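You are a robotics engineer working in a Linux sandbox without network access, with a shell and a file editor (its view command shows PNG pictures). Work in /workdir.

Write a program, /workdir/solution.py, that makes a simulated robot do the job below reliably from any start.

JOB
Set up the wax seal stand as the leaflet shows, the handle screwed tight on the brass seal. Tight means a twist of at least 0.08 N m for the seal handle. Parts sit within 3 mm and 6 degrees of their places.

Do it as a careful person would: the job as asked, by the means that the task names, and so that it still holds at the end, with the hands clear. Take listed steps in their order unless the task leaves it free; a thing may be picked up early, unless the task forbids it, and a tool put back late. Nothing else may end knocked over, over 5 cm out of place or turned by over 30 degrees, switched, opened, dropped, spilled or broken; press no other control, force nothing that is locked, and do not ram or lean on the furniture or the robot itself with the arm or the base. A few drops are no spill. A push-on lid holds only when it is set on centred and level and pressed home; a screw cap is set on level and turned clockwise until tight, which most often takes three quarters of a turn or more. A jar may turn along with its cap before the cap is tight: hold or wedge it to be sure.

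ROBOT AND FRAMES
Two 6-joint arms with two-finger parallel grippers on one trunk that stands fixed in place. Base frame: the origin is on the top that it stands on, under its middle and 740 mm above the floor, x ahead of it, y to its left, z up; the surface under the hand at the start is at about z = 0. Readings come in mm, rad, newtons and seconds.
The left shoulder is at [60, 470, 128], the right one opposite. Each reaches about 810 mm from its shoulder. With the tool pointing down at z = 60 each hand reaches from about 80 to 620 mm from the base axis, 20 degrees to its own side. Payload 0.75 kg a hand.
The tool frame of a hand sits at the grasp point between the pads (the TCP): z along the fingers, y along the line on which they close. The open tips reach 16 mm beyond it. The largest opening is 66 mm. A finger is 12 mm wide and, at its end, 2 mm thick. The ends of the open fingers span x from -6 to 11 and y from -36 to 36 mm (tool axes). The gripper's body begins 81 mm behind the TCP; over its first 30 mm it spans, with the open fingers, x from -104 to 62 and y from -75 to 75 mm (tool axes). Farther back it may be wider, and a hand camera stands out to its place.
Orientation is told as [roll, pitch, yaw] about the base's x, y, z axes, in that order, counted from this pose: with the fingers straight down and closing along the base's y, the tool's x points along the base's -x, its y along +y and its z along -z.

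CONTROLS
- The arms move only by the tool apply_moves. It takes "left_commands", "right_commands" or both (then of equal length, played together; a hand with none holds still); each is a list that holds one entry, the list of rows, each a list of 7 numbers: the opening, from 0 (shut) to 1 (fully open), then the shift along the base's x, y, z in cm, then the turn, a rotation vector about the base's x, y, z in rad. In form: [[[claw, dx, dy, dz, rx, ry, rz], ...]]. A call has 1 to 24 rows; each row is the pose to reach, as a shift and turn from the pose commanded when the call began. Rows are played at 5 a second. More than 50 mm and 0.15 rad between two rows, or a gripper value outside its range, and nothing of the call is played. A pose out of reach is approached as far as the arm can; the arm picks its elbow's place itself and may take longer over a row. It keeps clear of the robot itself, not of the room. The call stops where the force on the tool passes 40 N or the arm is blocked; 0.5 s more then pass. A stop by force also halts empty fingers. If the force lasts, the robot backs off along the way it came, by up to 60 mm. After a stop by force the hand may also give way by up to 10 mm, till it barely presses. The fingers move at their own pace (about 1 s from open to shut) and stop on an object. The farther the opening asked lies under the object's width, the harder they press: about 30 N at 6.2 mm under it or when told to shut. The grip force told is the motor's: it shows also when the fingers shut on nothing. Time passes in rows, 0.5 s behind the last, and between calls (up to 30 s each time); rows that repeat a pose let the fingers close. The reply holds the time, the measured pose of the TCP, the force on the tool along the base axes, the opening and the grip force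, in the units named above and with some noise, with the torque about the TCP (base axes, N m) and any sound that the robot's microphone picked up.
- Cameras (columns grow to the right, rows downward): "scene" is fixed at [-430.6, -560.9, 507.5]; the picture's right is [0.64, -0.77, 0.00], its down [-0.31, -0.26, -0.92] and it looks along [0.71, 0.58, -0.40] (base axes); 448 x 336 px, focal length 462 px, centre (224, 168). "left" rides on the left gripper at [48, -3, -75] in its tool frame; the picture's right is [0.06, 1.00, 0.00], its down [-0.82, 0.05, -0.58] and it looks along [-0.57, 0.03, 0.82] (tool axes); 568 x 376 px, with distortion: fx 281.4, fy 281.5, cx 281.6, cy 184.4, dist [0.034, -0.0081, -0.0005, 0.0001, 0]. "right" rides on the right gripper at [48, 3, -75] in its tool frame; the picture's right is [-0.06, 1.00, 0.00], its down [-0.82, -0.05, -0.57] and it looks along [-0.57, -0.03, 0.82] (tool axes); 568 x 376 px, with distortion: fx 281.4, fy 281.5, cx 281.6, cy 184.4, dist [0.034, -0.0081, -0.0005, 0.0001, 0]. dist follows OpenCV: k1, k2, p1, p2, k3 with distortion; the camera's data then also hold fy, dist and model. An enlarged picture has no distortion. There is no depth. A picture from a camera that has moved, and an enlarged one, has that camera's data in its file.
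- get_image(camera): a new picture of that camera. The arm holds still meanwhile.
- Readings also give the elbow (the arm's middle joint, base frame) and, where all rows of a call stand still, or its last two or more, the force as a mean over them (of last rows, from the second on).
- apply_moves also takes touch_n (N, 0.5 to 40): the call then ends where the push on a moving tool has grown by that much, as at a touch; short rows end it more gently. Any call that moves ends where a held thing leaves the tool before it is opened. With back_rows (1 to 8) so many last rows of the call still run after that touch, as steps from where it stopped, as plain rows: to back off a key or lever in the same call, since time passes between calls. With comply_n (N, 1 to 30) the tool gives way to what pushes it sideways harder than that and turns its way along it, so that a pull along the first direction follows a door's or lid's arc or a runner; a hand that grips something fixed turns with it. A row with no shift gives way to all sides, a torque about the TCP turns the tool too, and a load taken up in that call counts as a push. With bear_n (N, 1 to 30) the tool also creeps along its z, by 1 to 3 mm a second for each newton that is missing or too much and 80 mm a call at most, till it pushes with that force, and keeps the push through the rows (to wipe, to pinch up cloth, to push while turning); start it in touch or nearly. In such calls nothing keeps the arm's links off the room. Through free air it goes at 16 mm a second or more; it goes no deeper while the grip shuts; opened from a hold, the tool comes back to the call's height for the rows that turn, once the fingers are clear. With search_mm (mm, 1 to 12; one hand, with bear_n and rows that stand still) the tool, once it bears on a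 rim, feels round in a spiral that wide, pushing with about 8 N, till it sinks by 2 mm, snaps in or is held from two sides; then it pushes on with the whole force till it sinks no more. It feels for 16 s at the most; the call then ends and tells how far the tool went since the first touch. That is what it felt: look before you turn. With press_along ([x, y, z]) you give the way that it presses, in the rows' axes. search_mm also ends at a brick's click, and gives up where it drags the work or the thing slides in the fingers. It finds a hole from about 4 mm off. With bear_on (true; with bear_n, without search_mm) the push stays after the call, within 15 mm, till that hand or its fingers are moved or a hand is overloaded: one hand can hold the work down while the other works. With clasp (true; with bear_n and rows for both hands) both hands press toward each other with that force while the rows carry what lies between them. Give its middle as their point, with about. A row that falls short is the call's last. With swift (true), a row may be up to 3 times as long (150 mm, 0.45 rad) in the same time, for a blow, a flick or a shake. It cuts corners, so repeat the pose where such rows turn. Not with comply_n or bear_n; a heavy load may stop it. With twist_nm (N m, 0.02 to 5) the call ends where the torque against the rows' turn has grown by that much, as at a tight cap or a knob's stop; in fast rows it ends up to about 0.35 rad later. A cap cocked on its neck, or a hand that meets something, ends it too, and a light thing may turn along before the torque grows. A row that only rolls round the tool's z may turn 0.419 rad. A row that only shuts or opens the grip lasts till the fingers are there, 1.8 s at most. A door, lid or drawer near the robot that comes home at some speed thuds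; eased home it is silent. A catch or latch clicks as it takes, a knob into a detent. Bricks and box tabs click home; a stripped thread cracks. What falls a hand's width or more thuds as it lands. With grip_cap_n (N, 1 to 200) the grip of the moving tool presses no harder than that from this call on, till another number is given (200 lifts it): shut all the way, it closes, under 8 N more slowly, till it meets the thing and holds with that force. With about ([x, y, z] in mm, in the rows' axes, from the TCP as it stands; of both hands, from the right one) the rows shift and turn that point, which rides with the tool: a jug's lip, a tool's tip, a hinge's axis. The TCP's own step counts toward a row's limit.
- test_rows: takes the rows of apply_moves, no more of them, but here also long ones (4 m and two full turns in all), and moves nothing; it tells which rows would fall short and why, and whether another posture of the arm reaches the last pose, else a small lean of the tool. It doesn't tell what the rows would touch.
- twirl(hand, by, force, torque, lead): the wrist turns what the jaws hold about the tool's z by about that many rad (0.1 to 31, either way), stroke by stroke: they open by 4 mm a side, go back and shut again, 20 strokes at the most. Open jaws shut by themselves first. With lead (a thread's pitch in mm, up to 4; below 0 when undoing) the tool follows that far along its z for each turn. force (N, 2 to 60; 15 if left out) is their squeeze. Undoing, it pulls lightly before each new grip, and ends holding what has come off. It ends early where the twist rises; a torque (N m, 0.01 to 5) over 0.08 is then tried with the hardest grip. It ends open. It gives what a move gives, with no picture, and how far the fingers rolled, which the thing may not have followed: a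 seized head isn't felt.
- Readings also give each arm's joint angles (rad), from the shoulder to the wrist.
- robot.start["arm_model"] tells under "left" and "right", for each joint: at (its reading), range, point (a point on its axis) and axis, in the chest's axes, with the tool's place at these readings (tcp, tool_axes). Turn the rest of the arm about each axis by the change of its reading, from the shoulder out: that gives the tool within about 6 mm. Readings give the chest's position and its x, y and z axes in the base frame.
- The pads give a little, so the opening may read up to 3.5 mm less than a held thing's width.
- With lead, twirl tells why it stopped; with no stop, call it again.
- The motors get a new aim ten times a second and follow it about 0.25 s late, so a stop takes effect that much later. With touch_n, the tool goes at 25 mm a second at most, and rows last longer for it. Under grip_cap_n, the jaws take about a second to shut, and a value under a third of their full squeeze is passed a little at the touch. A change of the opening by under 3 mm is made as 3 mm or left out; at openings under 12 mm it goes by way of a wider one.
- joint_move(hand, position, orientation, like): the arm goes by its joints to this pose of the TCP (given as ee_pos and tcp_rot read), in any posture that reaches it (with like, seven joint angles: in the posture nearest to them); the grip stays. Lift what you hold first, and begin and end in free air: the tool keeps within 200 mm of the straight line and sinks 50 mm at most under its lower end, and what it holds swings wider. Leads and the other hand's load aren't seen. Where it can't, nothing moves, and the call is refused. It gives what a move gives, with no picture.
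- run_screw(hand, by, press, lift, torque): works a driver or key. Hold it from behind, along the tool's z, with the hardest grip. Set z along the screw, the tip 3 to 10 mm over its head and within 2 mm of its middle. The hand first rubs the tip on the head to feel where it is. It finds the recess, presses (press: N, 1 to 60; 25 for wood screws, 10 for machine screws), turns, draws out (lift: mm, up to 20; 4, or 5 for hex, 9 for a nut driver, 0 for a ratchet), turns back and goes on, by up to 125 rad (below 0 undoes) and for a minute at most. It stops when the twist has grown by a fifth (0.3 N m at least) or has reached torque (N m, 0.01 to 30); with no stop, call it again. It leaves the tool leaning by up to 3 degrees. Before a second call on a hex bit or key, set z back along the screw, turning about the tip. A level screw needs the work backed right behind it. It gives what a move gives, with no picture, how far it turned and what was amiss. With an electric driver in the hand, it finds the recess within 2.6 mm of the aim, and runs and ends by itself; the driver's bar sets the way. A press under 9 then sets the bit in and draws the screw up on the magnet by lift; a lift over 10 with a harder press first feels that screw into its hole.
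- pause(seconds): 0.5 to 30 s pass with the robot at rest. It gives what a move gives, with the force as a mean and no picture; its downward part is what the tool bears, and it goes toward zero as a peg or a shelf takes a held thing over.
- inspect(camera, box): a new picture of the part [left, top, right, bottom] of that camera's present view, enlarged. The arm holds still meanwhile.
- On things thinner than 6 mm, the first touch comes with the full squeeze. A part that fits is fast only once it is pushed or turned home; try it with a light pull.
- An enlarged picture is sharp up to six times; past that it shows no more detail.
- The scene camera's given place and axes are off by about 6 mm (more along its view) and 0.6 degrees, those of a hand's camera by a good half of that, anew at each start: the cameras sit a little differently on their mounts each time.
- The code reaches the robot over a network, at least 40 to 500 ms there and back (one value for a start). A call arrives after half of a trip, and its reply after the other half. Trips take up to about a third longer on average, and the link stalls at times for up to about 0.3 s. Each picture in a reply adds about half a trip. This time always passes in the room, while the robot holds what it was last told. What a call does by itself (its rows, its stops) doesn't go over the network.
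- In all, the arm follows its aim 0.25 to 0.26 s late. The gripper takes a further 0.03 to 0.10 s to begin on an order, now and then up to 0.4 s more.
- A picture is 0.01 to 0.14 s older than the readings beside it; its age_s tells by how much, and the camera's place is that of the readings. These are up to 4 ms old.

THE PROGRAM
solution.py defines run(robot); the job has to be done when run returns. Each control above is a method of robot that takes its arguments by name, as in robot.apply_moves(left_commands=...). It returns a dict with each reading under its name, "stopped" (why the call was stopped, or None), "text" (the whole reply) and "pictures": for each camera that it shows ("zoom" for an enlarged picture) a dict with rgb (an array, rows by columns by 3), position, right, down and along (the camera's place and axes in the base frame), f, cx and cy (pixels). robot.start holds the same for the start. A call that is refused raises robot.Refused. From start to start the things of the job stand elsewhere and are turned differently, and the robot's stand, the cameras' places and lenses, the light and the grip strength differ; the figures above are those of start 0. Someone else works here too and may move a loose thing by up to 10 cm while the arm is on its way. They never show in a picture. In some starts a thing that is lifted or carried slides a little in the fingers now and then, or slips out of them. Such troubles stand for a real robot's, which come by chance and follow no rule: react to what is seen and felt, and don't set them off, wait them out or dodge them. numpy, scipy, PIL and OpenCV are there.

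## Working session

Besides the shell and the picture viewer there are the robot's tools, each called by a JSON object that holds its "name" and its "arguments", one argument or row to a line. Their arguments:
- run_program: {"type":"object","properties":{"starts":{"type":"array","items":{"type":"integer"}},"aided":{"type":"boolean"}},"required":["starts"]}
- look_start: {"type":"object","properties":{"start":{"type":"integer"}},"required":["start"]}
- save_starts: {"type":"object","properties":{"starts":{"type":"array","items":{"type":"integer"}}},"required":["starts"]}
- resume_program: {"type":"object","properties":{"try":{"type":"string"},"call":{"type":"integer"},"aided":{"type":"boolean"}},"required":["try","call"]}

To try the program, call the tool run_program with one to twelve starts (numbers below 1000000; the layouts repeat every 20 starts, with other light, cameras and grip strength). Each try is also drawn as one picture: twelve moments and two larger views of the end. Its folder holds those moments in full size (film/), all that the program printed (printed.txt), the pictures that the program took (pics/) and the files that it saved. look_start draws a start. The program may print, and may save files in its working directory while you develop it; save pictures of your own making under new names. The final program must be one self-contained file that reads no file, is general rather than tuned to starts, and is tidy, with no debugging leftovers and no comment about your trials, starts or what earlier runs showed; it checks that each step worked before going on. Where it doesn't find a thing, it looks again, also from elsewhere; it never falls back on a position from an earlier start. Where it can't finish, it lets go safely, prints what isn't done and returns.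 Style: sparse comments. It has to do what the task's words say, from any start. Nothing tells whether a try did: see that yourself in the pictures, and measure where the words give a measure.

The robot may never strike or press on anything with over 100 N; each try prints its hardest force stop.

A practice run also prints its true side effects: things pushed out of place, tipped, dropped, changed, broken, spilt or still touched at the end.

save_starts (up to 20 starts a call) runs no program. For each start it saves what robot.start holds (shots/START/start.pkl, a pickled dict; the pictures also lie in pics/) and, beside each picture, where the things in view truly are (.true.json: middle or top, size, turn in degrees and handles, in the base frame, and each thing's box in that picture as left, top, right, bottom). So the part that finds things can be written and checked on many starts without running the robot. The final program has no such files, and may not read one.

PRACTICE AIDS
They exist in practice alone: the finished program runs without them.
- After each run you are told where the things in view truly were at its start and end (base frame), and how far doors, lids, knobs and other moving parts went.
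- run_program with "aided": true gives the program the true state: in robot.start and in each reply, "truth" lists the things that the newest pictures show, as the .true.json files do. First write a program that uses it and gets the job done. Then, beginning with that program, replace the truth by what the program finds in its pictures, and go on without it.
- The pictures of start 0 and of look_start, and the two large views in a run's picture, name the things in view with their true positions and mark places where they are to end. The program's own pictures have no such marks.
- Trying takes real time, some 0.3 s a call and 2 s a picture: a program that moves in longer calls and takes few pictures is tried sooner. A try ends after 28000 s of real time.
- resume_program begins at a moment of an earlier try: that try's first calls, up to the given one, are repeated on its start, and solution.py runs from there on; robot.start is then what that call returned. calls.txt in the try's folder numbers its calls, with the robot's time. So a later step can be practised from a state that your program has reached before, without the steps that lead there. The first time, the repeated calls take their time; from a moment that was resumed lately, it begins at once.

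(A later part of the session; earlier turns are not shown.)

View /workdir/m.png

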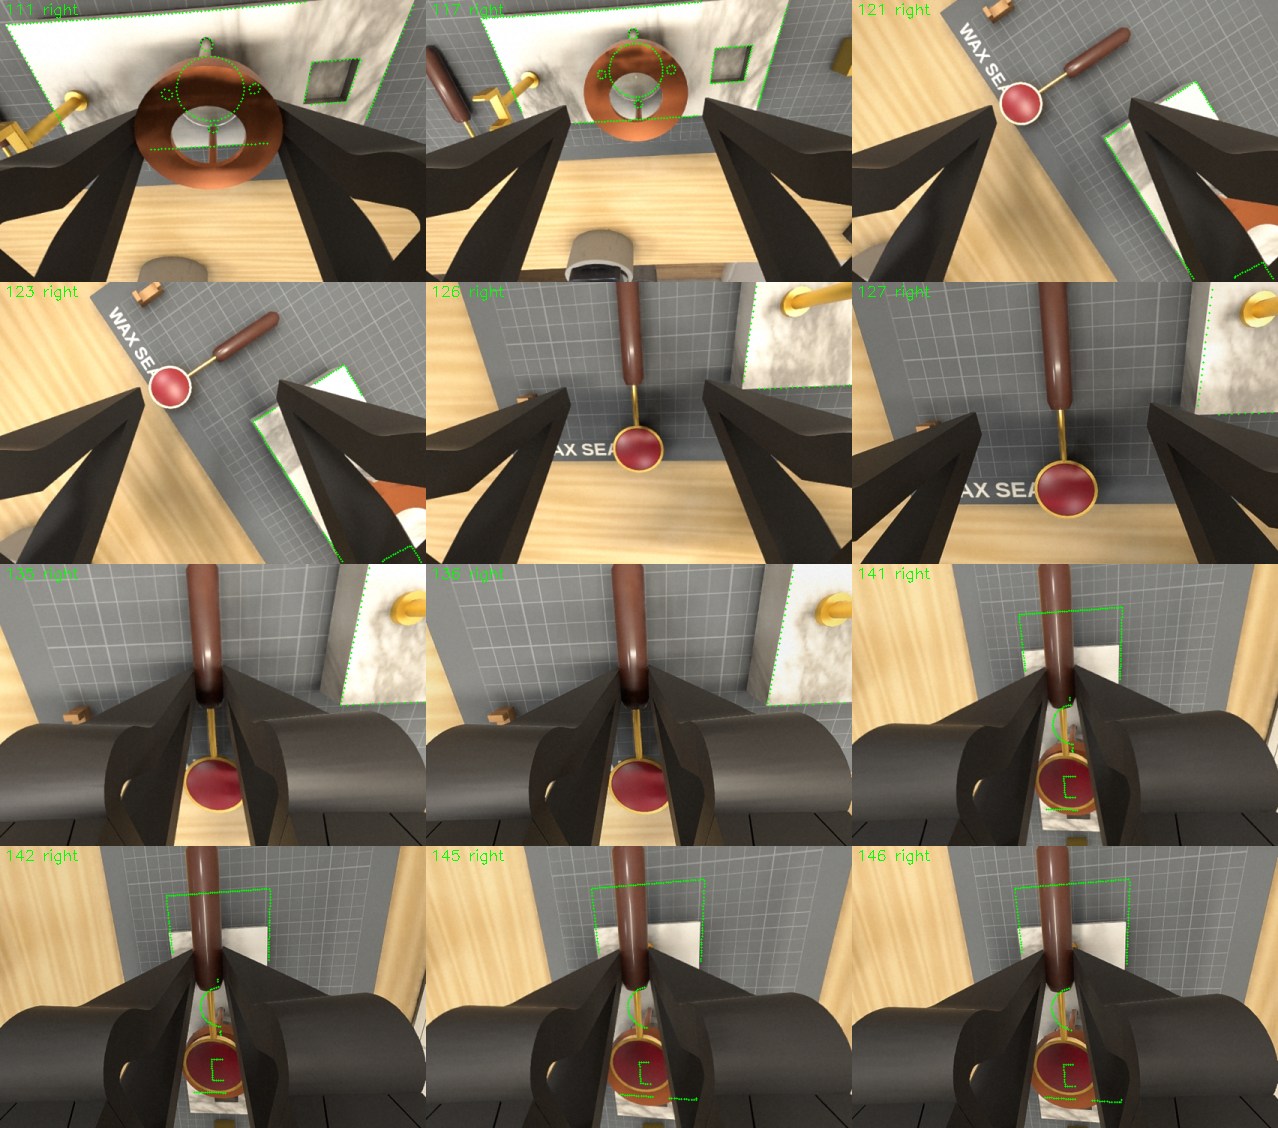

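```bash
cd /workdir; wc -l src/*.py; cat src/a_head.py src/b_view.py
```

```text
   111 src/a_head.py
   232 src/b_view.py
   292 src/c_arm.py
   403 src/d_parts.py
    64 src/dev_collect.py
    24 src/dev_fric.py
    40 src/dev_geo.py
    41 src/dev_ins.py
    39 src/dev_land.py
    15 src/dev_last.py
    15 src/dev_mount.py
    21 src/dev_roll.py
    25 src/dev_self.py
    23 src/dev_slip.py
     3 src/dev_snap.py
    21 src/dev_topple.py
    49 src/dev_twist.py
   108 src/e_room.py
   687 src/f_job.py
   117 src/z_log.py
  2330 total
"""Sets up the wax seal stand: tea light, stove, spoon, brass seal, screwed-on handle.

All geometry is in mm in the stand's frame: the origin lies on the table under the round
pocket and y points to the spoon's fork. The hand cameras find their true pose from the
mat's grid, and these fixes calibrate the arms as the job goes on.
"""
import copy
from contextlib import suppress
from functools import cached_property, reduce
from itertools import product

import cv2
import numpy as np
from scipy.optimize import least_squares
from scipy.spatial.transform import Rotation

X, Y, Z = np.eye(3)
DEG = np.pi / 180
DOWN = np.diag([-1.0, 1.0, -1.0])

MAT_Z = 8.0
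MAT_MID = np.array([20.0, 0.0])
MAT_HALF = np.array([120.0, 260.0])
BOLD_LINES = np.array([4, 1])
STAND_Z = 30.0
POCKET_Z = 23.0
STAND_HALF = np.array([40.0, 96.0])


class Trouble(Exception):
    """A step did not work."""


class Blocked(Trouble):
    """A move was not begun, as it is out of reach or something is in its way."""


class Lost(Trouble):
    """A thing is nowhere to be seen, or out of reach."""


class Unseen(Trouble):
    """The camera does not show how a part lies in the fingers."""


def check(stopped):
    if stopped:
        raise Trouble("a move was stopped: %s" % stopped)


def best_fit(fits):
    """The pair of pose and score with the highest score."""
    return max(fits, key=lambda fit: fit[1])


def norm(v):
    return np.linalg.norm(v, axis=-1)


def unit(v):
    return v / np.maximum(norm(v), 1e-9)[..., None]


def rot(v):
    v = np.array(v, float)
    return Rotation.from_rotvec(v.reshape(-1, 3)).as_matrix().reshape(v.shape + (3,))


def rotvec(R):
    return Rotation.from_matrix(R.reshape(-1, 3, 3).copy()).as_rotvec().reshape(R.shape[:-1])


def angle(a, b):
    return np.arccos(np.clip((unit(a) * unit(b)).sum(-1), -1, 1))


def facing(yaw, lean=0.0):
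    """Tool axes with the camera looking toward yaw; lean tips its view toward the vertical."""
    return rot(Z * yaw) @ rot(Y * lean) @ DOWN


class Pose:
    """A rigid pose, or an array of them."""

    def __init__(self, p=(0, 0, 0), R=np.eye(3)):
        self.p, self.R = np.array(p, float), np.array(R, float)

    def __matmul__(self, other):
        return Pose(self.p + (self.R @ other.p[..., None])[..., 0], self.R @ other.R)

    def __getitem__(self, i):
        return Pose(self.p[i], self.R[i])

    def __call__(self, points):
        return points @ np.swapaxes(self.R, -1, -2) + self.p[..., None, :]

    def inv(self):
        Rt = np.swapaxes(self.R, -1, -2)
        return Pose(-(Rt @ self.p[..., None])[..., 0], Rt)

    def moved(self, shift=(0, 0, 0), turn=(0, 0, 0)):
        return Pose(self.p + shift, rot(turn) @ self.R)

    def to(self, other):
        """Shift and rotation vector that lead to the other pose."""
        turn = rotvec(other.R @ np.swapaxes(self.R, -1, -2))
        return np.concatenate([other.p - self.p, turn], -1)

    @staticmethod
    def stack(poses):
        return Pose([a.p for a in poses], [a.R for a in poses])


GREY, PALE, WOOD, GOLD, COPPER, BROWN, WAX, DARK = range(8)
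# Each colour as a line in the plane of log(red / green) and log(green / blue).
HUES = np.array([[[-0.04, -0.04], [0.06, 0.06]],
                 [[0.00, 0.02], [0.08, 0.13]],
                 [[0.14, 0.27], [0.26, 0.45]],
                 [[0.02, 0.50], [0.36, 1.05]],
                 [[0.45, 0.42], [0.80, 0.78]],
                 [[0.22, 0.06], [0.58, 0.23]],
                 [[0.60, 0.01], [1.40, -0.22]]], np.float32)


class View:
    """One picture with its camera. `hidden` marks what the fingers cover."""

    def __init__(self, pic):
        self.picture, self.rgb = pic, np.asarray(pic["rgb"], np.float32)
        self.h, self.w = self.rgb.shape[:2]
        self.f = pic["f"]
        self.K = np.array([[self.f, 0, pic["cx"] - 0.5], [0, pic.get("fy", self.f), pic["cy"] - 0.5], [0, 0, 1]])
        self.dist = np.array(pic.get("dist", np.zeros(5)), float)
        u, _, vt = np.linalg.svd(np.array([pic["right"], pic["down"], pic["along"]]).T)
        self.cam = Pose(pic["position"], u @ vt)
        self.hidden = np.zeros((self.h, self.w), np.uint8)
        self.fixed, self.frame = False, Pose()
        self.grey = np.ones(3)

    @cached_property
    def colours(self):
        """How far each pixel belongs to each of the HUES."""
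        soft = cv2.GaussianBlur(self.rgb, (0, 0), 0.8)
        log = np.log((soft + 4) / self.grey).astype(np.float32)
        hue = -np.diff(log)
        # An overexposed channel does not show the cast, and must not come out too cold.
        cast = np.maximum(-np.diff(np.log(self.grey)), 0) * (soft[..., :2] > 245)
        hue += np.clip(np.maximum(hue[..., 1:], 0) * [0.5, 0] + [0, 0.03] - hue, 0, cast)
        near = []
        for a, b in HUES:
            t = np.clip((hue - a) @ (b - a) / ((b - a) @ (b - a)), 0, 1)
            near.append(1 / (1 + (norm(hue - a - t[..., None] * (b - a)) / 0.05) ** 4))
        near = np.stack(near, -1)
        bright = np.clip((log.mean(2) - np.log(np.percentile(self.rgb, 97))) / 0.15 + 3.3, 0, 1)
        near[..., PALE] *= bright
        near[..., GREY] *= 1 - bright
        near /= near.sum(-1, keepdims=True) + 0.003
        near[..., GOLD] = np.maximum(near[..., GOLD], 0.4 * (self.rgb[..., :2].min(2) > 246))
        dark = np.clip((50 - self.rgb.max(2)) / 20 + 0.5, 0, 1)[..., None]
        return np.concatenate([near * (1 - 0.5 * dark), dark], -1).astype(np.float32)

    @cached_property
    def tones(self):
        """The picture with its contrasts evened out, for finding edges."""
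        root = np.sqrt(cv2.GaussianBlur(self.rgb, (0, 0), 0.7) + 8)
        return 2 * root - root.mean(2, keepdims=True)

    def within(self, frame):
        view = copy.copy(self)
        view.cam, view.frame = frame.inv() @ self.cam, self.frame @ frame
        return view

    def project(self, points):
        c = (points - self.cam.p) @ self.cam.R
        depth = np.maximum(c[..., 2], 1.0)
        x, y = c[..., 0] / depth, c[..., 1] / depth
        k1, k2, p1, p2 = self.dist[:4]
        r2 = np.minimum(x * x + y * y, 3)
        g = 1 + k1 * r2 + k2 * r2 * r2
        u = x * g + 2 * p1 * x * y + p2 * (r2 + 2 * x * x)
        v = y * g + 2 * p2 * x * y + p1 * (r2 + 2 * y * y)
        return np.stack([u, v], -1) * np.diag(self.K)[:2] + self.K[:2, 2]

    def rays(self, uv):
        xy = cv2.undistortPoints(np.array(uv, float).reshape(-1, 1, 2), self.K, self.dist)
        return np.c_[xy.reshape(-1, 2), np.ones(len(xy))]

    def on_level(self, uv, z):
        d = self.rays(uv) @ self.cam.R.T
        return self.cam.p + d * ((z - self.cam.p[2]) / np.minimum(d[:, 2], -1e-3))[:, None]

    def pick(self, image, uv):
        u = np.clip(uv[..., 0] + 0.5, 0, self.w - 1).astype(int)
        return image[np.clip(uv[..., 1] + 0.5, 0, self.h - 1).astype(int), u]

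    def sample(self, image, uv):
        u, v = np.clip(uv[..., 0], 0, self.w - 1.001), np.clip(uv[..., 1], 0, self.h - 1.001)
        i, j = v.astype(int), u.astype(int)
        a, b = (v - i)[..., None], (u - j)[..., None]
        return ((1 - a) * ((1 - b) * image[i, j] + b * image[i, j + 1])
                + a * ((1 - b) * image[i + 1, j] + b * image[i + 1, j + 1]))

    def shows(self, uv):
        inside = (uv > 2).all(-1) & (uv < [self.w - 3, self.h - 3]).all(-1)
        return inside & (self.pick(self.hidden, uv) == 0)

    def cover(self, points, margin):
        hull = cv2.convexHull(np.clip(self.project(points), -5000, 5000).astype(np.int32))
        cv2.fillConvexPoly(self.hidden, hull, 1)
        cv2.polylines(self.hidden, [hull], True, 1, 2 * margin + 1)


def grid_lines(view, anywhere):
    """Pixels on thin bright lines of a grey ground: place, direction across, strength."""
    g = cv2.GaussianBlur(np.log(view.rgb.mean(2) + 12), (0, 0), 1.3)
    gy, gx = np.gradient(g)
    gxy, gxx = np.gradient(gx)
    gyy = np.gradient(gy)[0]
    spread = np.hypot((gxx - gyy) / 2, gxy)
    peak = spread - (gxx + gyy) / 2
    a = np.arctan2(-2 * gxy, gyy - gxx) / 2
    off = (gx * np.cos(a) + gy * np.sin(a)) / np.maximum(peak, 1e-9)
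    calm = cv2.dilate(np.hypot(gx, gy), np.ones((7, 7), np.uint8)) < 0.09
    soft = cv2.GaussianBlur(view.rgb, (0, 0), 1.5) / view.grey
    grey = (np.ptp(soft, axis=2) < 0.36 * soft.max(2)) & (soft.mean(2) > 25)
    line = (np.abs(off) < 0.6) & (peak > 0.0015) & (np.abs(2 * spread - peak) < 0.45 * peak)
    v, u = np.nonzero(line & calm & grey)
    if len(u) == 0:
        return np.zeros((0, 2)), np.zeros((0, 2)), np.zeros(0)
    across = np.c_[np.cos(a[v, u]), np.sin(a[v, u])]
    uv = np.c_[u, v] + across * off[v, u, None]
    ground = view.on_level(uv, MAT_Z)
    ray = ground - view.cam.p
    keep = view.shows(uv) & (-10 * view.f * ray[:, 2] > 6.5 * norm(ray) ** 2)
    if anywhere:
        keep &= soft[v, u, 0] < 1.22 * soft[v, u, 2]
    else:
        keep &= (np.abs(ground[:, :2] - MAT_MID) < MAT_HALF - 8).all(1)
        for level in (ground, view.on_level(uv, STAND_Z)):
            keep &= (np.abs(level[:, :2]) > STAND_HALF + 1).any(1)
    return uv[keep], across[keep], peak[v, u][keep]


def fit_grid(rays, planes, weight, cam, turn_sd, height_span):
    """Camera pose, up to whole cells, that lays the line pixels on the 10 mm grid."""
    R = cam.R
    for tol in (0.15, 0.1, 0.07, 0.05, 0.05):
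        n = planes @ R.T
        crossing = (np.abs(n[:, 1]) > np.abs(n[:, 0])).astype(int)
        along = np.eye(3)[1 - crossing]
        miss, J = (n * along).sum(1), np.cross(n, along)
        w = weight / (1 + (miss / tol) ** 2) ** 2 / 0.15 ** 2
        pull = (J.T * w) @ miss + rotvec(R @ cam.R.T) / turn_sd ** 2
        R = rot(-np.linalg.solve((J.T * w) @ J + np.eye(3) / turn_sd ** 2, pull)) @ R
    weight = weight * (np.abs(miss) < 0.15)
    rows, height = np.arange(len(rays)), cam.p[2] - MAT_Z
    d = rays @ R.T
    slope = d[:, :2] / -d[:, 2:]
    far = norm(slope - np.median(slope, 0)) * height
    heights = height + np.arange(-height_span, height_span + 0.1, 0.5)
    wave = np.exp(0.2j * np.pi * heights[:, None] * slope[rows, crossing]) * weight / (1 + (far / 70) ** 2)
    wave = np.stack([wave[:, crossing == k].sum(1) for k in (0, 1)], 1)
    best = np.argmax(np.abs(wave).sum(1))
    p = np.r_[-np.angle(wave[best]) / (0.2 * np.pi), heights[best] + MAT_Z]
    p[:2] += 10 * np.round((cam.p[:2] - p[:2]) / 10)
    for reach, tol in ((50, 2), (70, 1.5), (100, 1.2), (150, 1), (300, 0.7), (300, 0.5), (300, 0.4)):
        d = rays @ R.T
        d *= ((MAT_Z - p[2]) / d[:, 2])[:, None]
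        at = (p + d)[rows, crossing]
        miss = (at + 5) % 10 - 5
        g = np.eye(3)[crossing] - np.outer(d[rows, crossing] / d[:, 2], Z)
        J = np.c_[g, np.cross(d, g)]
        w = weight / (1 + (miss / tol) ** 2) ** 2 / (1 + (far / reach) ** 4) / norm(g) ** 2
        info = (J.T * w) @ J + np.diag([0.01] * 3 + [1000] * 3)
        step = np.linalg.solve(info, -(J.T * w) @ miss)
        p, R = p + step[:3], rot(step[3:]) @ R
    good = (np.abs(miss) < 0.6) & (weight > 0)
    share = min((weight * good)[crossing == k].sum() / (weight[crossing == k].sum() + 12) for k in (0, 1))
    return share, Pose(p, R), np.linalg.inv(info) * 0.5, good, crossing, np.round(at / 10).astype(int)


def fix_on_mat(view, rough, anywhere=False):
    """True camera pose and its covariance from the mat's grid, or None."""
    uv, across, strength = grid_lines(view, anywhere)
    if len(uv) < 150:
        return None
    rays = view.rays(uv)
    planes = unit(np.cross(rays, view.rays(uv + across[:, ::-1] * [1, -1])))
    weight = np.minimum(strength / np.percentile(strength, 80), 1)
    tries = [np.zeros(3)] + ([0.04 * X, -0.04 * X, 0.04 * Y, -0.04 * Y] if rough else [])
    turn_sd, span = (0.04, 25) if rough else (0.004, 5)
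    fits = [fit_grid(rays, planes, weight, view.cam.moved(turn=t), turn_sd, span) for t in tries]
    share, cam, cov, good, crossing, number = max(fits, key=lambda fit: fit[0])
    if share < 0.6:
        return None
    if rough:
        for k in (0, 1):
            sets = [strength[good & (crossing == k) & (number % 5 == j)] for j in range(5)]
            bold = np.array([s.sum() / (len(s) + 3) for s in sets])
            if bold.max() < 1.2 * np.sort(bold)[-2]:
                return None
            cam.p[k] += 10 * (BOLD_LINES[k] - bold.argmax())
            cam.p[k] += 50 * np.round((view.cam.p[k] - cam.p[k]) / 50)
    elif norm(cam.p - view.cam.p) > 4 or norm(view.cam.to(cam)[3:]) > 1.5 * DEG:
        return None
    return cam, cov


def cast_of(greys):
    return np.median(greys / greys.mean(1, keepdims=True), 0) * [1.015, 1, 0.985]


def first_cast(view):
    """The colour cast of the picture, taking its least warm parts for grey."""
    rgb = cv2.GaussianBlur(view.rgb, (0, 0), 2)[view.hidden == 0] + 4
    rgb = rgb[rgb.max(1) <= max(240, np.percentile(rgb.max(1), 20))]
    return cast_of(rgb[np.argsort(rgb[:, 0] / rgb[:, 2])[:len(rgb) // 4]])


def mat_cast(view):
    """The colour cast of the picture, from the grey of the mat."""
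    cells = np.mgrid[-90:131:8, -250:251:8].reshape(2, -1).T
    cells = cells[(np.abs(cells) > STAND_HALF + 20).any(1)]
    uv = view.project(np.c_[cells, np.full(len(cells), MAT_Z)])
    rgb = view.pick(view.rgb, uv[view.shows(uv)]) + 4
    rgb = rgb[np.ptp(np.log(rgb / view.grey), axis=1) < 0.3]
    return cast_of(rgb) if len(rgb) > 40 else view.grey


def stand_offset(view):
    """Where the stand's origin lies, in whole 50 mm squares, in a view that is fixed on the grid only."""
    cells = np.mgrid[-125:170:10, -295:300:10].reshape(2, -1).T
    kind = (np.abs(cells - MAT_MID) < MAT_HALF).all(1) * 1 + (np.abs(cells) < STAND_HALF).all(1)
    offsets = np.mgrid[0:551:50, -350:351:50, 0:1].reshape(3, -1).T
    uv = view.project(np.c_[cells, np.array([0, MAT_Z, STAND_Z])[kind]] + offsets[:, None])
    soft = cv2.GaussianBlur(view.rgb, (0, 0), 2)
    log = np.log(soft / np.median(view.pick(soft, grid_lines(view, True)[0]), 0) + 0.02)
    clipped = soft[..., 0] > 245
    warm = log[..., 0] - log[..., 2] > np.where(clipped, 0.12, 0.28)
    seen = np.where(warm, 0, np.where(clipped | (log.mean(2) > 0.35), 2, 1))
    score = (np.where(view.pick(seen, uv) == kind, 1, -1) * view.shows(uv) * np.where(kind == 2, 3, 1)).sum(1)
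    second, best = np.argsort(score)[-2:]
    return offsets[best] if score[best] > max(score[second] + 40, 250) else None
```

```bash
cd /workdir; cat src/c_arm.py
```

```text
JOINTS = [0, 1, 3, 4, 5, 6]
# Joint offsets, sag of the joints, camera mount (shift, turn), base (shift, yaw).
CAL_MEAN = np.r_[np.zeros(6), np.array([0, 0, 0.3, -0.8, -0.7, 0]) * DEG, np.zeros(10)]
CAL_SD = np.r_[np.array([1.5, 1, 1, 3, 2, 3, 0.01, 0.4, 0.8, 0.7, 0.5, 0.01]) * DEG,
               [3.5] * 3, [0.4 * DEG] * 3, 15, 15, 0.5, 1.5 * DEG]
PLAY = np.array([0.18, 0.9, 0.4, 0.2, 0.3, 0.2]) * DEG
# The elbow's reading when the arm is stretched out.
STRAIGHT = 0.19
FULL_OPENING = 66.0
# Cuts through a finger: z, x from, x to, y from, y to (y counted from the pad's face).
FINGER = np.array([[16, -1.6, 8.4, 0, 1.5], [8, -2.9, 10, 0, 5], [0, -4.3, 11.6, 0, 8.6], [-12, -6.3, 13.9, 0, 14],
                   [-25, -9, 17, 0, 20], [-42, -13, 21, 0, 28], [-60, -18, 28, 0, 28]])
# The gripper's body as balls: x, y, z, radius.
BODY = np.array([[-6, y, -95, 36] for y in (-58, -29, 0, 29, 58)]
                + [[50, 0, -86, 20], [-92, 0, -120, 42], [-55, 0, -125, 28], [0, 0, -150, 50], [0, 0, -200, 50]], float)


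def finger_points(width, cuts=FINGER):
    one = np.array([[x, y, c[0]] for c in cuts for x in (c[1], (c[1] + c[2]) / 2, c[2]) for y in c[3:]])
    return [(one + Y * width / 2) * [1, side, 1] for side in (1, -1)]


class Arm:
    """One arm: calibrated kinematics, its camera, and moves that allow for joint friction."""

    def __init__(self, robot, side):
        self.robot, self.side = robot, side
        self.sign = 1 if side == "left" else -1
        start = robot.start
        model = start["arm_model"][side]
        chest = Pose(start["chest position"], np.array(start["chest axes"]).T)
        self.q_ref = np.array(model["at"])[JOINTS]
        self.points = chest(np.array(model["point"])[JOINTS])
        self.axes = unit(np.array(model["axis"])[JOINTS]) @ chest.R.T
        self.limits = np.array(model["range"])[JOINTS]
        self.tool_ref = chest @ Pose(model["tcp"], rot(rotvec(np.array(model["tool_axes"]).T)))
        self.cal, self.cal_mean, self.cal_sd = CAL_MEAN.copy(), CAL_MEAN.copy(), CAL_SD.copy()
        self.fixes, self.grey = [], np.ones(3)
        self.lag, self.play = np.zeros(6), PLAY.copy()
        self.opening, self.spindle = FULL_OPENING, -Z
        self.read(start)
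        self.mount = self.chain(self.q)[0].inv() @ View(start["pictures"][side]).cam

    def chain(self, q):
        """Uncalibrated tool pose with the joints' axes and places, in the base frame."""
        turns = rot(self.axes * (q - self.q_ref)[..., None])
        frame = Pose(np.zeros(q.shape[:-1] + (3,)), np.broadcast_to(np.eye(3), q.shape[:-1] + (3, 3)))
        axes, points = [], []
        for j, at in enumerate(self.points):
            axes.append(frame.R @ self.axes[j])
            points.append(frame.R @ at + frame.p)
            frame = frame @ Pose(at - turns[..., j, :, :] @ at, turns[..., j, :, :])
        return frame @ self.tool_ref, np.stack(axes, -2), np.stack(points, -2)

    def joints_for(self, pose, q, steps=25):
        for _ in range(steps):
            tool, axes, points = self.chain(q)
            miss = tool.to(pose) * [1, 1, 1, 200, 200, 200]
            if np.abs(miss).max() < 0.005:
                break
            Jt = np.concatenate([np.cross(axes, tool.p[..., None, :] - points), 200 * axes], -1)
            step = np.linalg.solve(Jt @ np.swapaxes(Jt, -1, -2) + 20 * np.eye(6), Jt @ miss[..., None])[..., 0]
            q = q + step / np.maximum(np.abs(step).max(-1, keepdims=True) / 0.6, 1)
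        return q, norm(miss) < 0.5

    def errors(self, q, cal):
        tool, axes, points = self.chain(q)
        hand, forearm = (tool.p + points[..., 4, :]) / 2, (points[..., 2, :] + points[..., 4, :]) / 2
        mass = np.stack([forearm] * 2 + [hand] * 4, -2)
        return cal[:6] + cal[6:12] * (axes * np.cross(mass - points, -Z)).sum(-1) / 300

    def base(self, cal=None):
        cal = self.cal if cal is None else cal
        return Pose(cal[18:21], rot(Z * cal[21]))

    def camera_mount(self, cal=None):
        cal = self.cal if cal is None else cal
        return Pose(cal[12:15], rot(cal[15:18])) @ self.mount

    def tool(self, q=None, cal=None):
        """True pose of the TCP."""
        q, cal = self.q if q is None else q, self.cal if cal is None else cal
        return self.base(cal) @ self.chain(q + self.errors(q, cal))[0]

    def solve(self, pose, near=None):
        """Joint readings that give the true pose, and whether the arm can take them."""
        pose = self.base().inv() @ pose
        if near is None:
            wrist = pose.p - 200 * pose.R[..., 2] - self.points[0]
            q = np.zeros(pose.p.shape[:-1] + (6,)) + [0, 0.4, 1.3, 0, 1.4, 0]
            q[..., 0] = np.arctan2(wrist[..., 1], wrist[..., 0]) * self.axes[0, 2]
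            tool, axes, _ = self.chain(q)
            q[..., 5] = (tool.to(pose)[..., 3:] * axes[..., 5, :]).sum(-1)
        else:
            q = np.zeros(pose.p.shape[:-1] + (6,)) + near
        q, ok = self.joints_for(pose, q)
        q = q - self.errors(q - self.cal[:6], self.cal)
        low, high = self.limits[:, 0] + 0.07, self.limits[:, 1] - 0.07
        low[2:5], high[3] = (0.5, -2, 0.2), 2
        if near is None:
            q[..., 5] = (q[..., 5] + np.pi) % (2 * np.pi) - np.pi
        else:
            low, high = np.minimum(low, near - 0.04), np.maximum(high, near + 0.04)
        return q, ok & ((q > low) & (q < high)).all(-1)

    def parked(self):
        """Joint readings that keep the hand high and on its own side."""
        return self.solve(self.base() @ Pose([320, self.sign * 400, 230], facing(-0.3 * self.sign)))[0]

    def calibrate(self):
        qs = np.array([fix[0] for fix in self.fixes])
        cams = Pose.stack([fix[1] for fix in self.fixes])
        white = []
        for age, (_, _, cov) in enumerate(self.fixes[::-1]):
            slack = np.array([0.3] * 3 + [0.07 * DEG] * 3) * (0.3, 0.6, 1, 1.5)[min(age, 3)]
            white.insert(0, np.linalg.cholesky(np.linalg.inv(cov + np.diag(slack ** 2))).T)
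        white = np.array(white)

        def misfit(x):
            cal = self.cal_mean + x * self.cal_sd
            miss = (white @ cams.to(self.tool(qs, cal) @ self.camera_mount(cal))[..., None])[..., 0]
            return np.r_[(miss / (1 + (norm(miss) / 6) ** 2)[:, None] ** 0.25).ravel(), x]

        x = least_squares(misfit, (self.cal - self.cal_mean) / self.cal_sd, max_nfev=10).x
        self.cal = self.cal_mean + x * self.cal_sd

    def look(self, box=None):
        if box is None:
            view = View(self.robot.get_image(camera=self.side)["pictures"][self.side])
        else:
            view = View(self.robot.inspect(camera=self.side, box=box)["pictures"]["zoom"])
        view.q, view.width, view.grey = self.q, self.width, self.grey
        self.place_view(view)
        return view

    def place_view(self, view):
        view.tool = self.tool(view.q)
        view.cam = view.tool @ self.camera_mount()
        view.hidden[:] = 0
        margin = 9 if self.cal_sd[12] > 1 else 1
        for piece in finger_points(view.width, FINGER[:6]):
            view.cover(view.tool(piece), int(margin * view.f / 90))

    def fix(self, view):
        """Calibrates the arm with the view, if that shows enough of the mat."""
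        fix = fix_on_mat(view, False) if len(self.fixes) > 2 else None
        fix = fix or fix_on_mat(view, True)
        if fix and len(self.fixes) > 2 and norm(fix[0].p - view.cam.p) > 12:
            fix = None
        if fix:
            self.fixes = self.fixes[-39:] + [(view.q, *fix)]
            self.calibrate()
            self.place_view(view)
            view.fixed = True
            view.grey = self.grey = 0.6 * self.grey + 0.4 * mat_cast(view)
        return view

    def find_fingers(self, views):
        """Corrects the camera's place on the hand by where the open fingertips show."""
        brightest = np.max([view.rgb for view in views], axis=0)
        view = View({**views[0].picture, "rgb": brightest * 80 / np.percentile(brightest.max(2), 70)})
        view.cam = self.camera_mount()
        tips, share = FINGERTIPS.fit([view], Pose(), [5, 5, 5, 0.001, 0.001, 0.001], 6, 0.5)
        if share > 0.4:
            self.cal[12:15] = self.cal_mean[12:15] = self.cal[12:15] - tips.p
            self.cal_sd[12:15] = 0.15
            self.calibrate()
        return share > 0.4

    def zoom(self, view, points):
        """An enlarged picture of these points, from where the view was taken."""
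        uv, size = view.project(points), np.array([view.w, view.h])
        half = size * np.clip((np.ptp(uv, axis=0) / size).max() / 2 + 0.04, 0.09, 0.5)
        middle = np.clip((uv.min(0) + uv.max(0)) / 2, half, size - half)
        return self.look([int(edge) for edge in np.r_[middle - half, middle + half]])

    def read(self, reply):
        side = self.side
        axes = Rotation.from_euler("xyz", reply[side + "_tcp_rot"]).as_matrix() @ DOWN
        rough = np.array(reply[side + "_joint angles"])[JOINTS]
        self.q = self.joints_for(Pose(reply[side + "_ee_pos"], axes), rough)[0]
        self.width = reply[side + "_grip_width"]
        self.force, self.twist = np.array(reply[side + "_ft_force"]), reply[side + "_torque"][2]
        self.reply = reply

    def send(self, start, poses, **options):
        rows = [[self.opening / FULL_OPENING, *(step[:3] / 10), *step[3:]] for step in map(start.to, poses)]
        rows = [[float(value) for value in row] for row in rows]
        self.read(self.robot.apply_moves(**{self.side + "_commands": [rows]}, **options))
        self.spindle = rot(rows[-1][4:]) @ self.spindle
        return self.reply["stopped"]

    def anchor(self, q):
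        """Commands a known posture, so that `spindle` is the very axis about which only the wrist turns."""
        pose = self.chain(q)[0].moved(8 * Z)
        angles = Rotation.from_matrix(pose.R @ DOWN).as_euler("xyz")
        self.read(self.robot.joint_move(hand=self.side, position=pose.p.tolist(), orientation=angles.tolist(),
                                        like=np.insert(q, 2, 0).tolist()))
        self.spindle, self.lag = pose.R[:, 2], np.zeros(6)
        return self.reply["stopped"]

    def roll(self, turn, step=0.25, **options):
        """Turns the wrist alone; seen from above, a positive turn is clockwise."""
        turns = np.linspace(0, turn, int(abs(turn) / step) + 2)[1:]
        self.lag[5] = np.sign(turn) * self.play[5]
        return self.send(Pose(), [Pose(R=rot(self.spindle * a)) for a in [*turns, turn, turn]], **options)

    def bear_down(self):
        """Lets the joints tend downward, short of moving, so that a shaken hand does not creep up."""
        step = self.solve(self.tool().moved(-Z), self.q)[0] - self.q
        lag = 0.7 * self.play * np.clip(3 * step / np.abs(step).max(), -1, 1)
        lag[5] = self.lag[5]
        poses = self.chain(self.q + np.array([self.lag, lag]))[0]
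        self.lag = lag
        return self.send(poses[0], [poses[1]] * 2)

    def bears_twist(self, least):
        """Whether the wrist keeps up at least this torque, taken over several readings."""
        twists = [self.twist]
        while len(twists) < 4 and np.mean(twists) > least:
            self.read(self.robot.pause(seconds=0.5))
            twists.append(self.twist)
        return np.mean(twists) > least

    def follow(self, path, pace=30.0, **options):
        """Runs through joint waypoints, leading each joint by its play. Returns why it stopped."""
        q0, lag0 = self.q.copy(), self.lag.copy()
        aims, lag, last = [q0 + lag0], lag0, q0
        for q in path:
            lag = np.clip(lag + 10 * (q - last), -self.play, self.play)
            probes = self.chain(np.linspace(aims[-1], q + lag, 9))[0]
            steps = 8 * probes[:-1].to(probes[1:])
            turn = max(norm(steps[:, 3:]).max(), np.abs(q + lag - aims[-1]).max())
            count = int(max(norm(steps[:, :3]).max() / pace, turn / 0.13)) + 1
            aims += list(np.linspace(aims[-1], q + lag, count + 1)[1:])
            last = q
        poses = self.chain(np.array(aims + [aims[-1]]))[0]
        stopped = None
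        for i in range(0, len(aims), 24):
            stopped = self.send(poses[i], [poses[k] for k in range(i + 1, min(i + 24, len(aims)) + 1)], **options)
            if stopped:
                self.lag = np.zeros(6)
                return stopped
        if self.q[2] < STRAIGHT + 0.1 < path[-1][2] - 0.2:
            # The elbow has snapped over, and rows do not bring it back.
            return self.anchor(path[-1])
        went = self.q - q0
        behind = aims[-1] - self.q
        sliding = (np.abs(went) > 0.4 * DEG) & (went * lag > 0)
        turned = sliding & (lag * lag0 < -0.9 * self.play ** 2)
        if len(aims) < 4 and np.abs(went).max() < 6 * DEG and not options:
            seen = np.clip(np.abs(behind - lag0) / 2, 0.5 * PLAY, 2 * PLAY)
            self.play = np.where(turned, 0.6 * self.play + 0.4 * seen, self.play)
        self.lag = np.where(sliding, np.sign(lag) * self.play, np.clip(behind, -self.play, self.play))
        return None

    def straight(self, pose, pace=20.0, **options):
        here = self.tool()
        step = here.to(pose)
        count = int(max(norm(step[:3]) / 20, norm(step[3:]) / 0.12)) + 1
        path, q = [], self.q
        for k in range(1, count + 1):
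            q, _ = self.solve(here.moved(step[:3] * k / count, step[3:] * k / count), q)
            path.append(q)
        if norm(self.tool(q).to(pose)[:3]) > 3:
            raise Blocked("a pose is out of reach")
        return self.follow(path, pace, **options)

    def give_way(self, shift):
        """Shifts the tool, unless that is out of reach."""
        with suppress(Blocked):
            check(self.straight(self.tool().moved(shift), 8))

    def settle(self, pose, tolerance, tries=4):
        """Corrects the tool's place until it lies within the tolerances along x, y and z."""
        for _ in range(tries):
            before = self.tool().p
            miss = pose.p - before
            if (np.abs(miss) < tolerance).all():
                break
            check(self.straight(pose))
            if miss[2] < -1.5 and self.tool().p[2] - before[2] > miss[2] / 4 and self.force[2] > 16:
                self.straight(self.tool().moved(-2 * miss))
                raise Trouble("the fingers met something")
        if norm(pose.p - self.tool().p) > 5:
            raise Trouble("the %s hand fell short" % self.side)

    def grip(self, opening, **options):
        self.opening = float(np.clip(opening, 0, FULL_OPENING))
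        return self.send(Pose(), [Pose()] * 2, **options)
```

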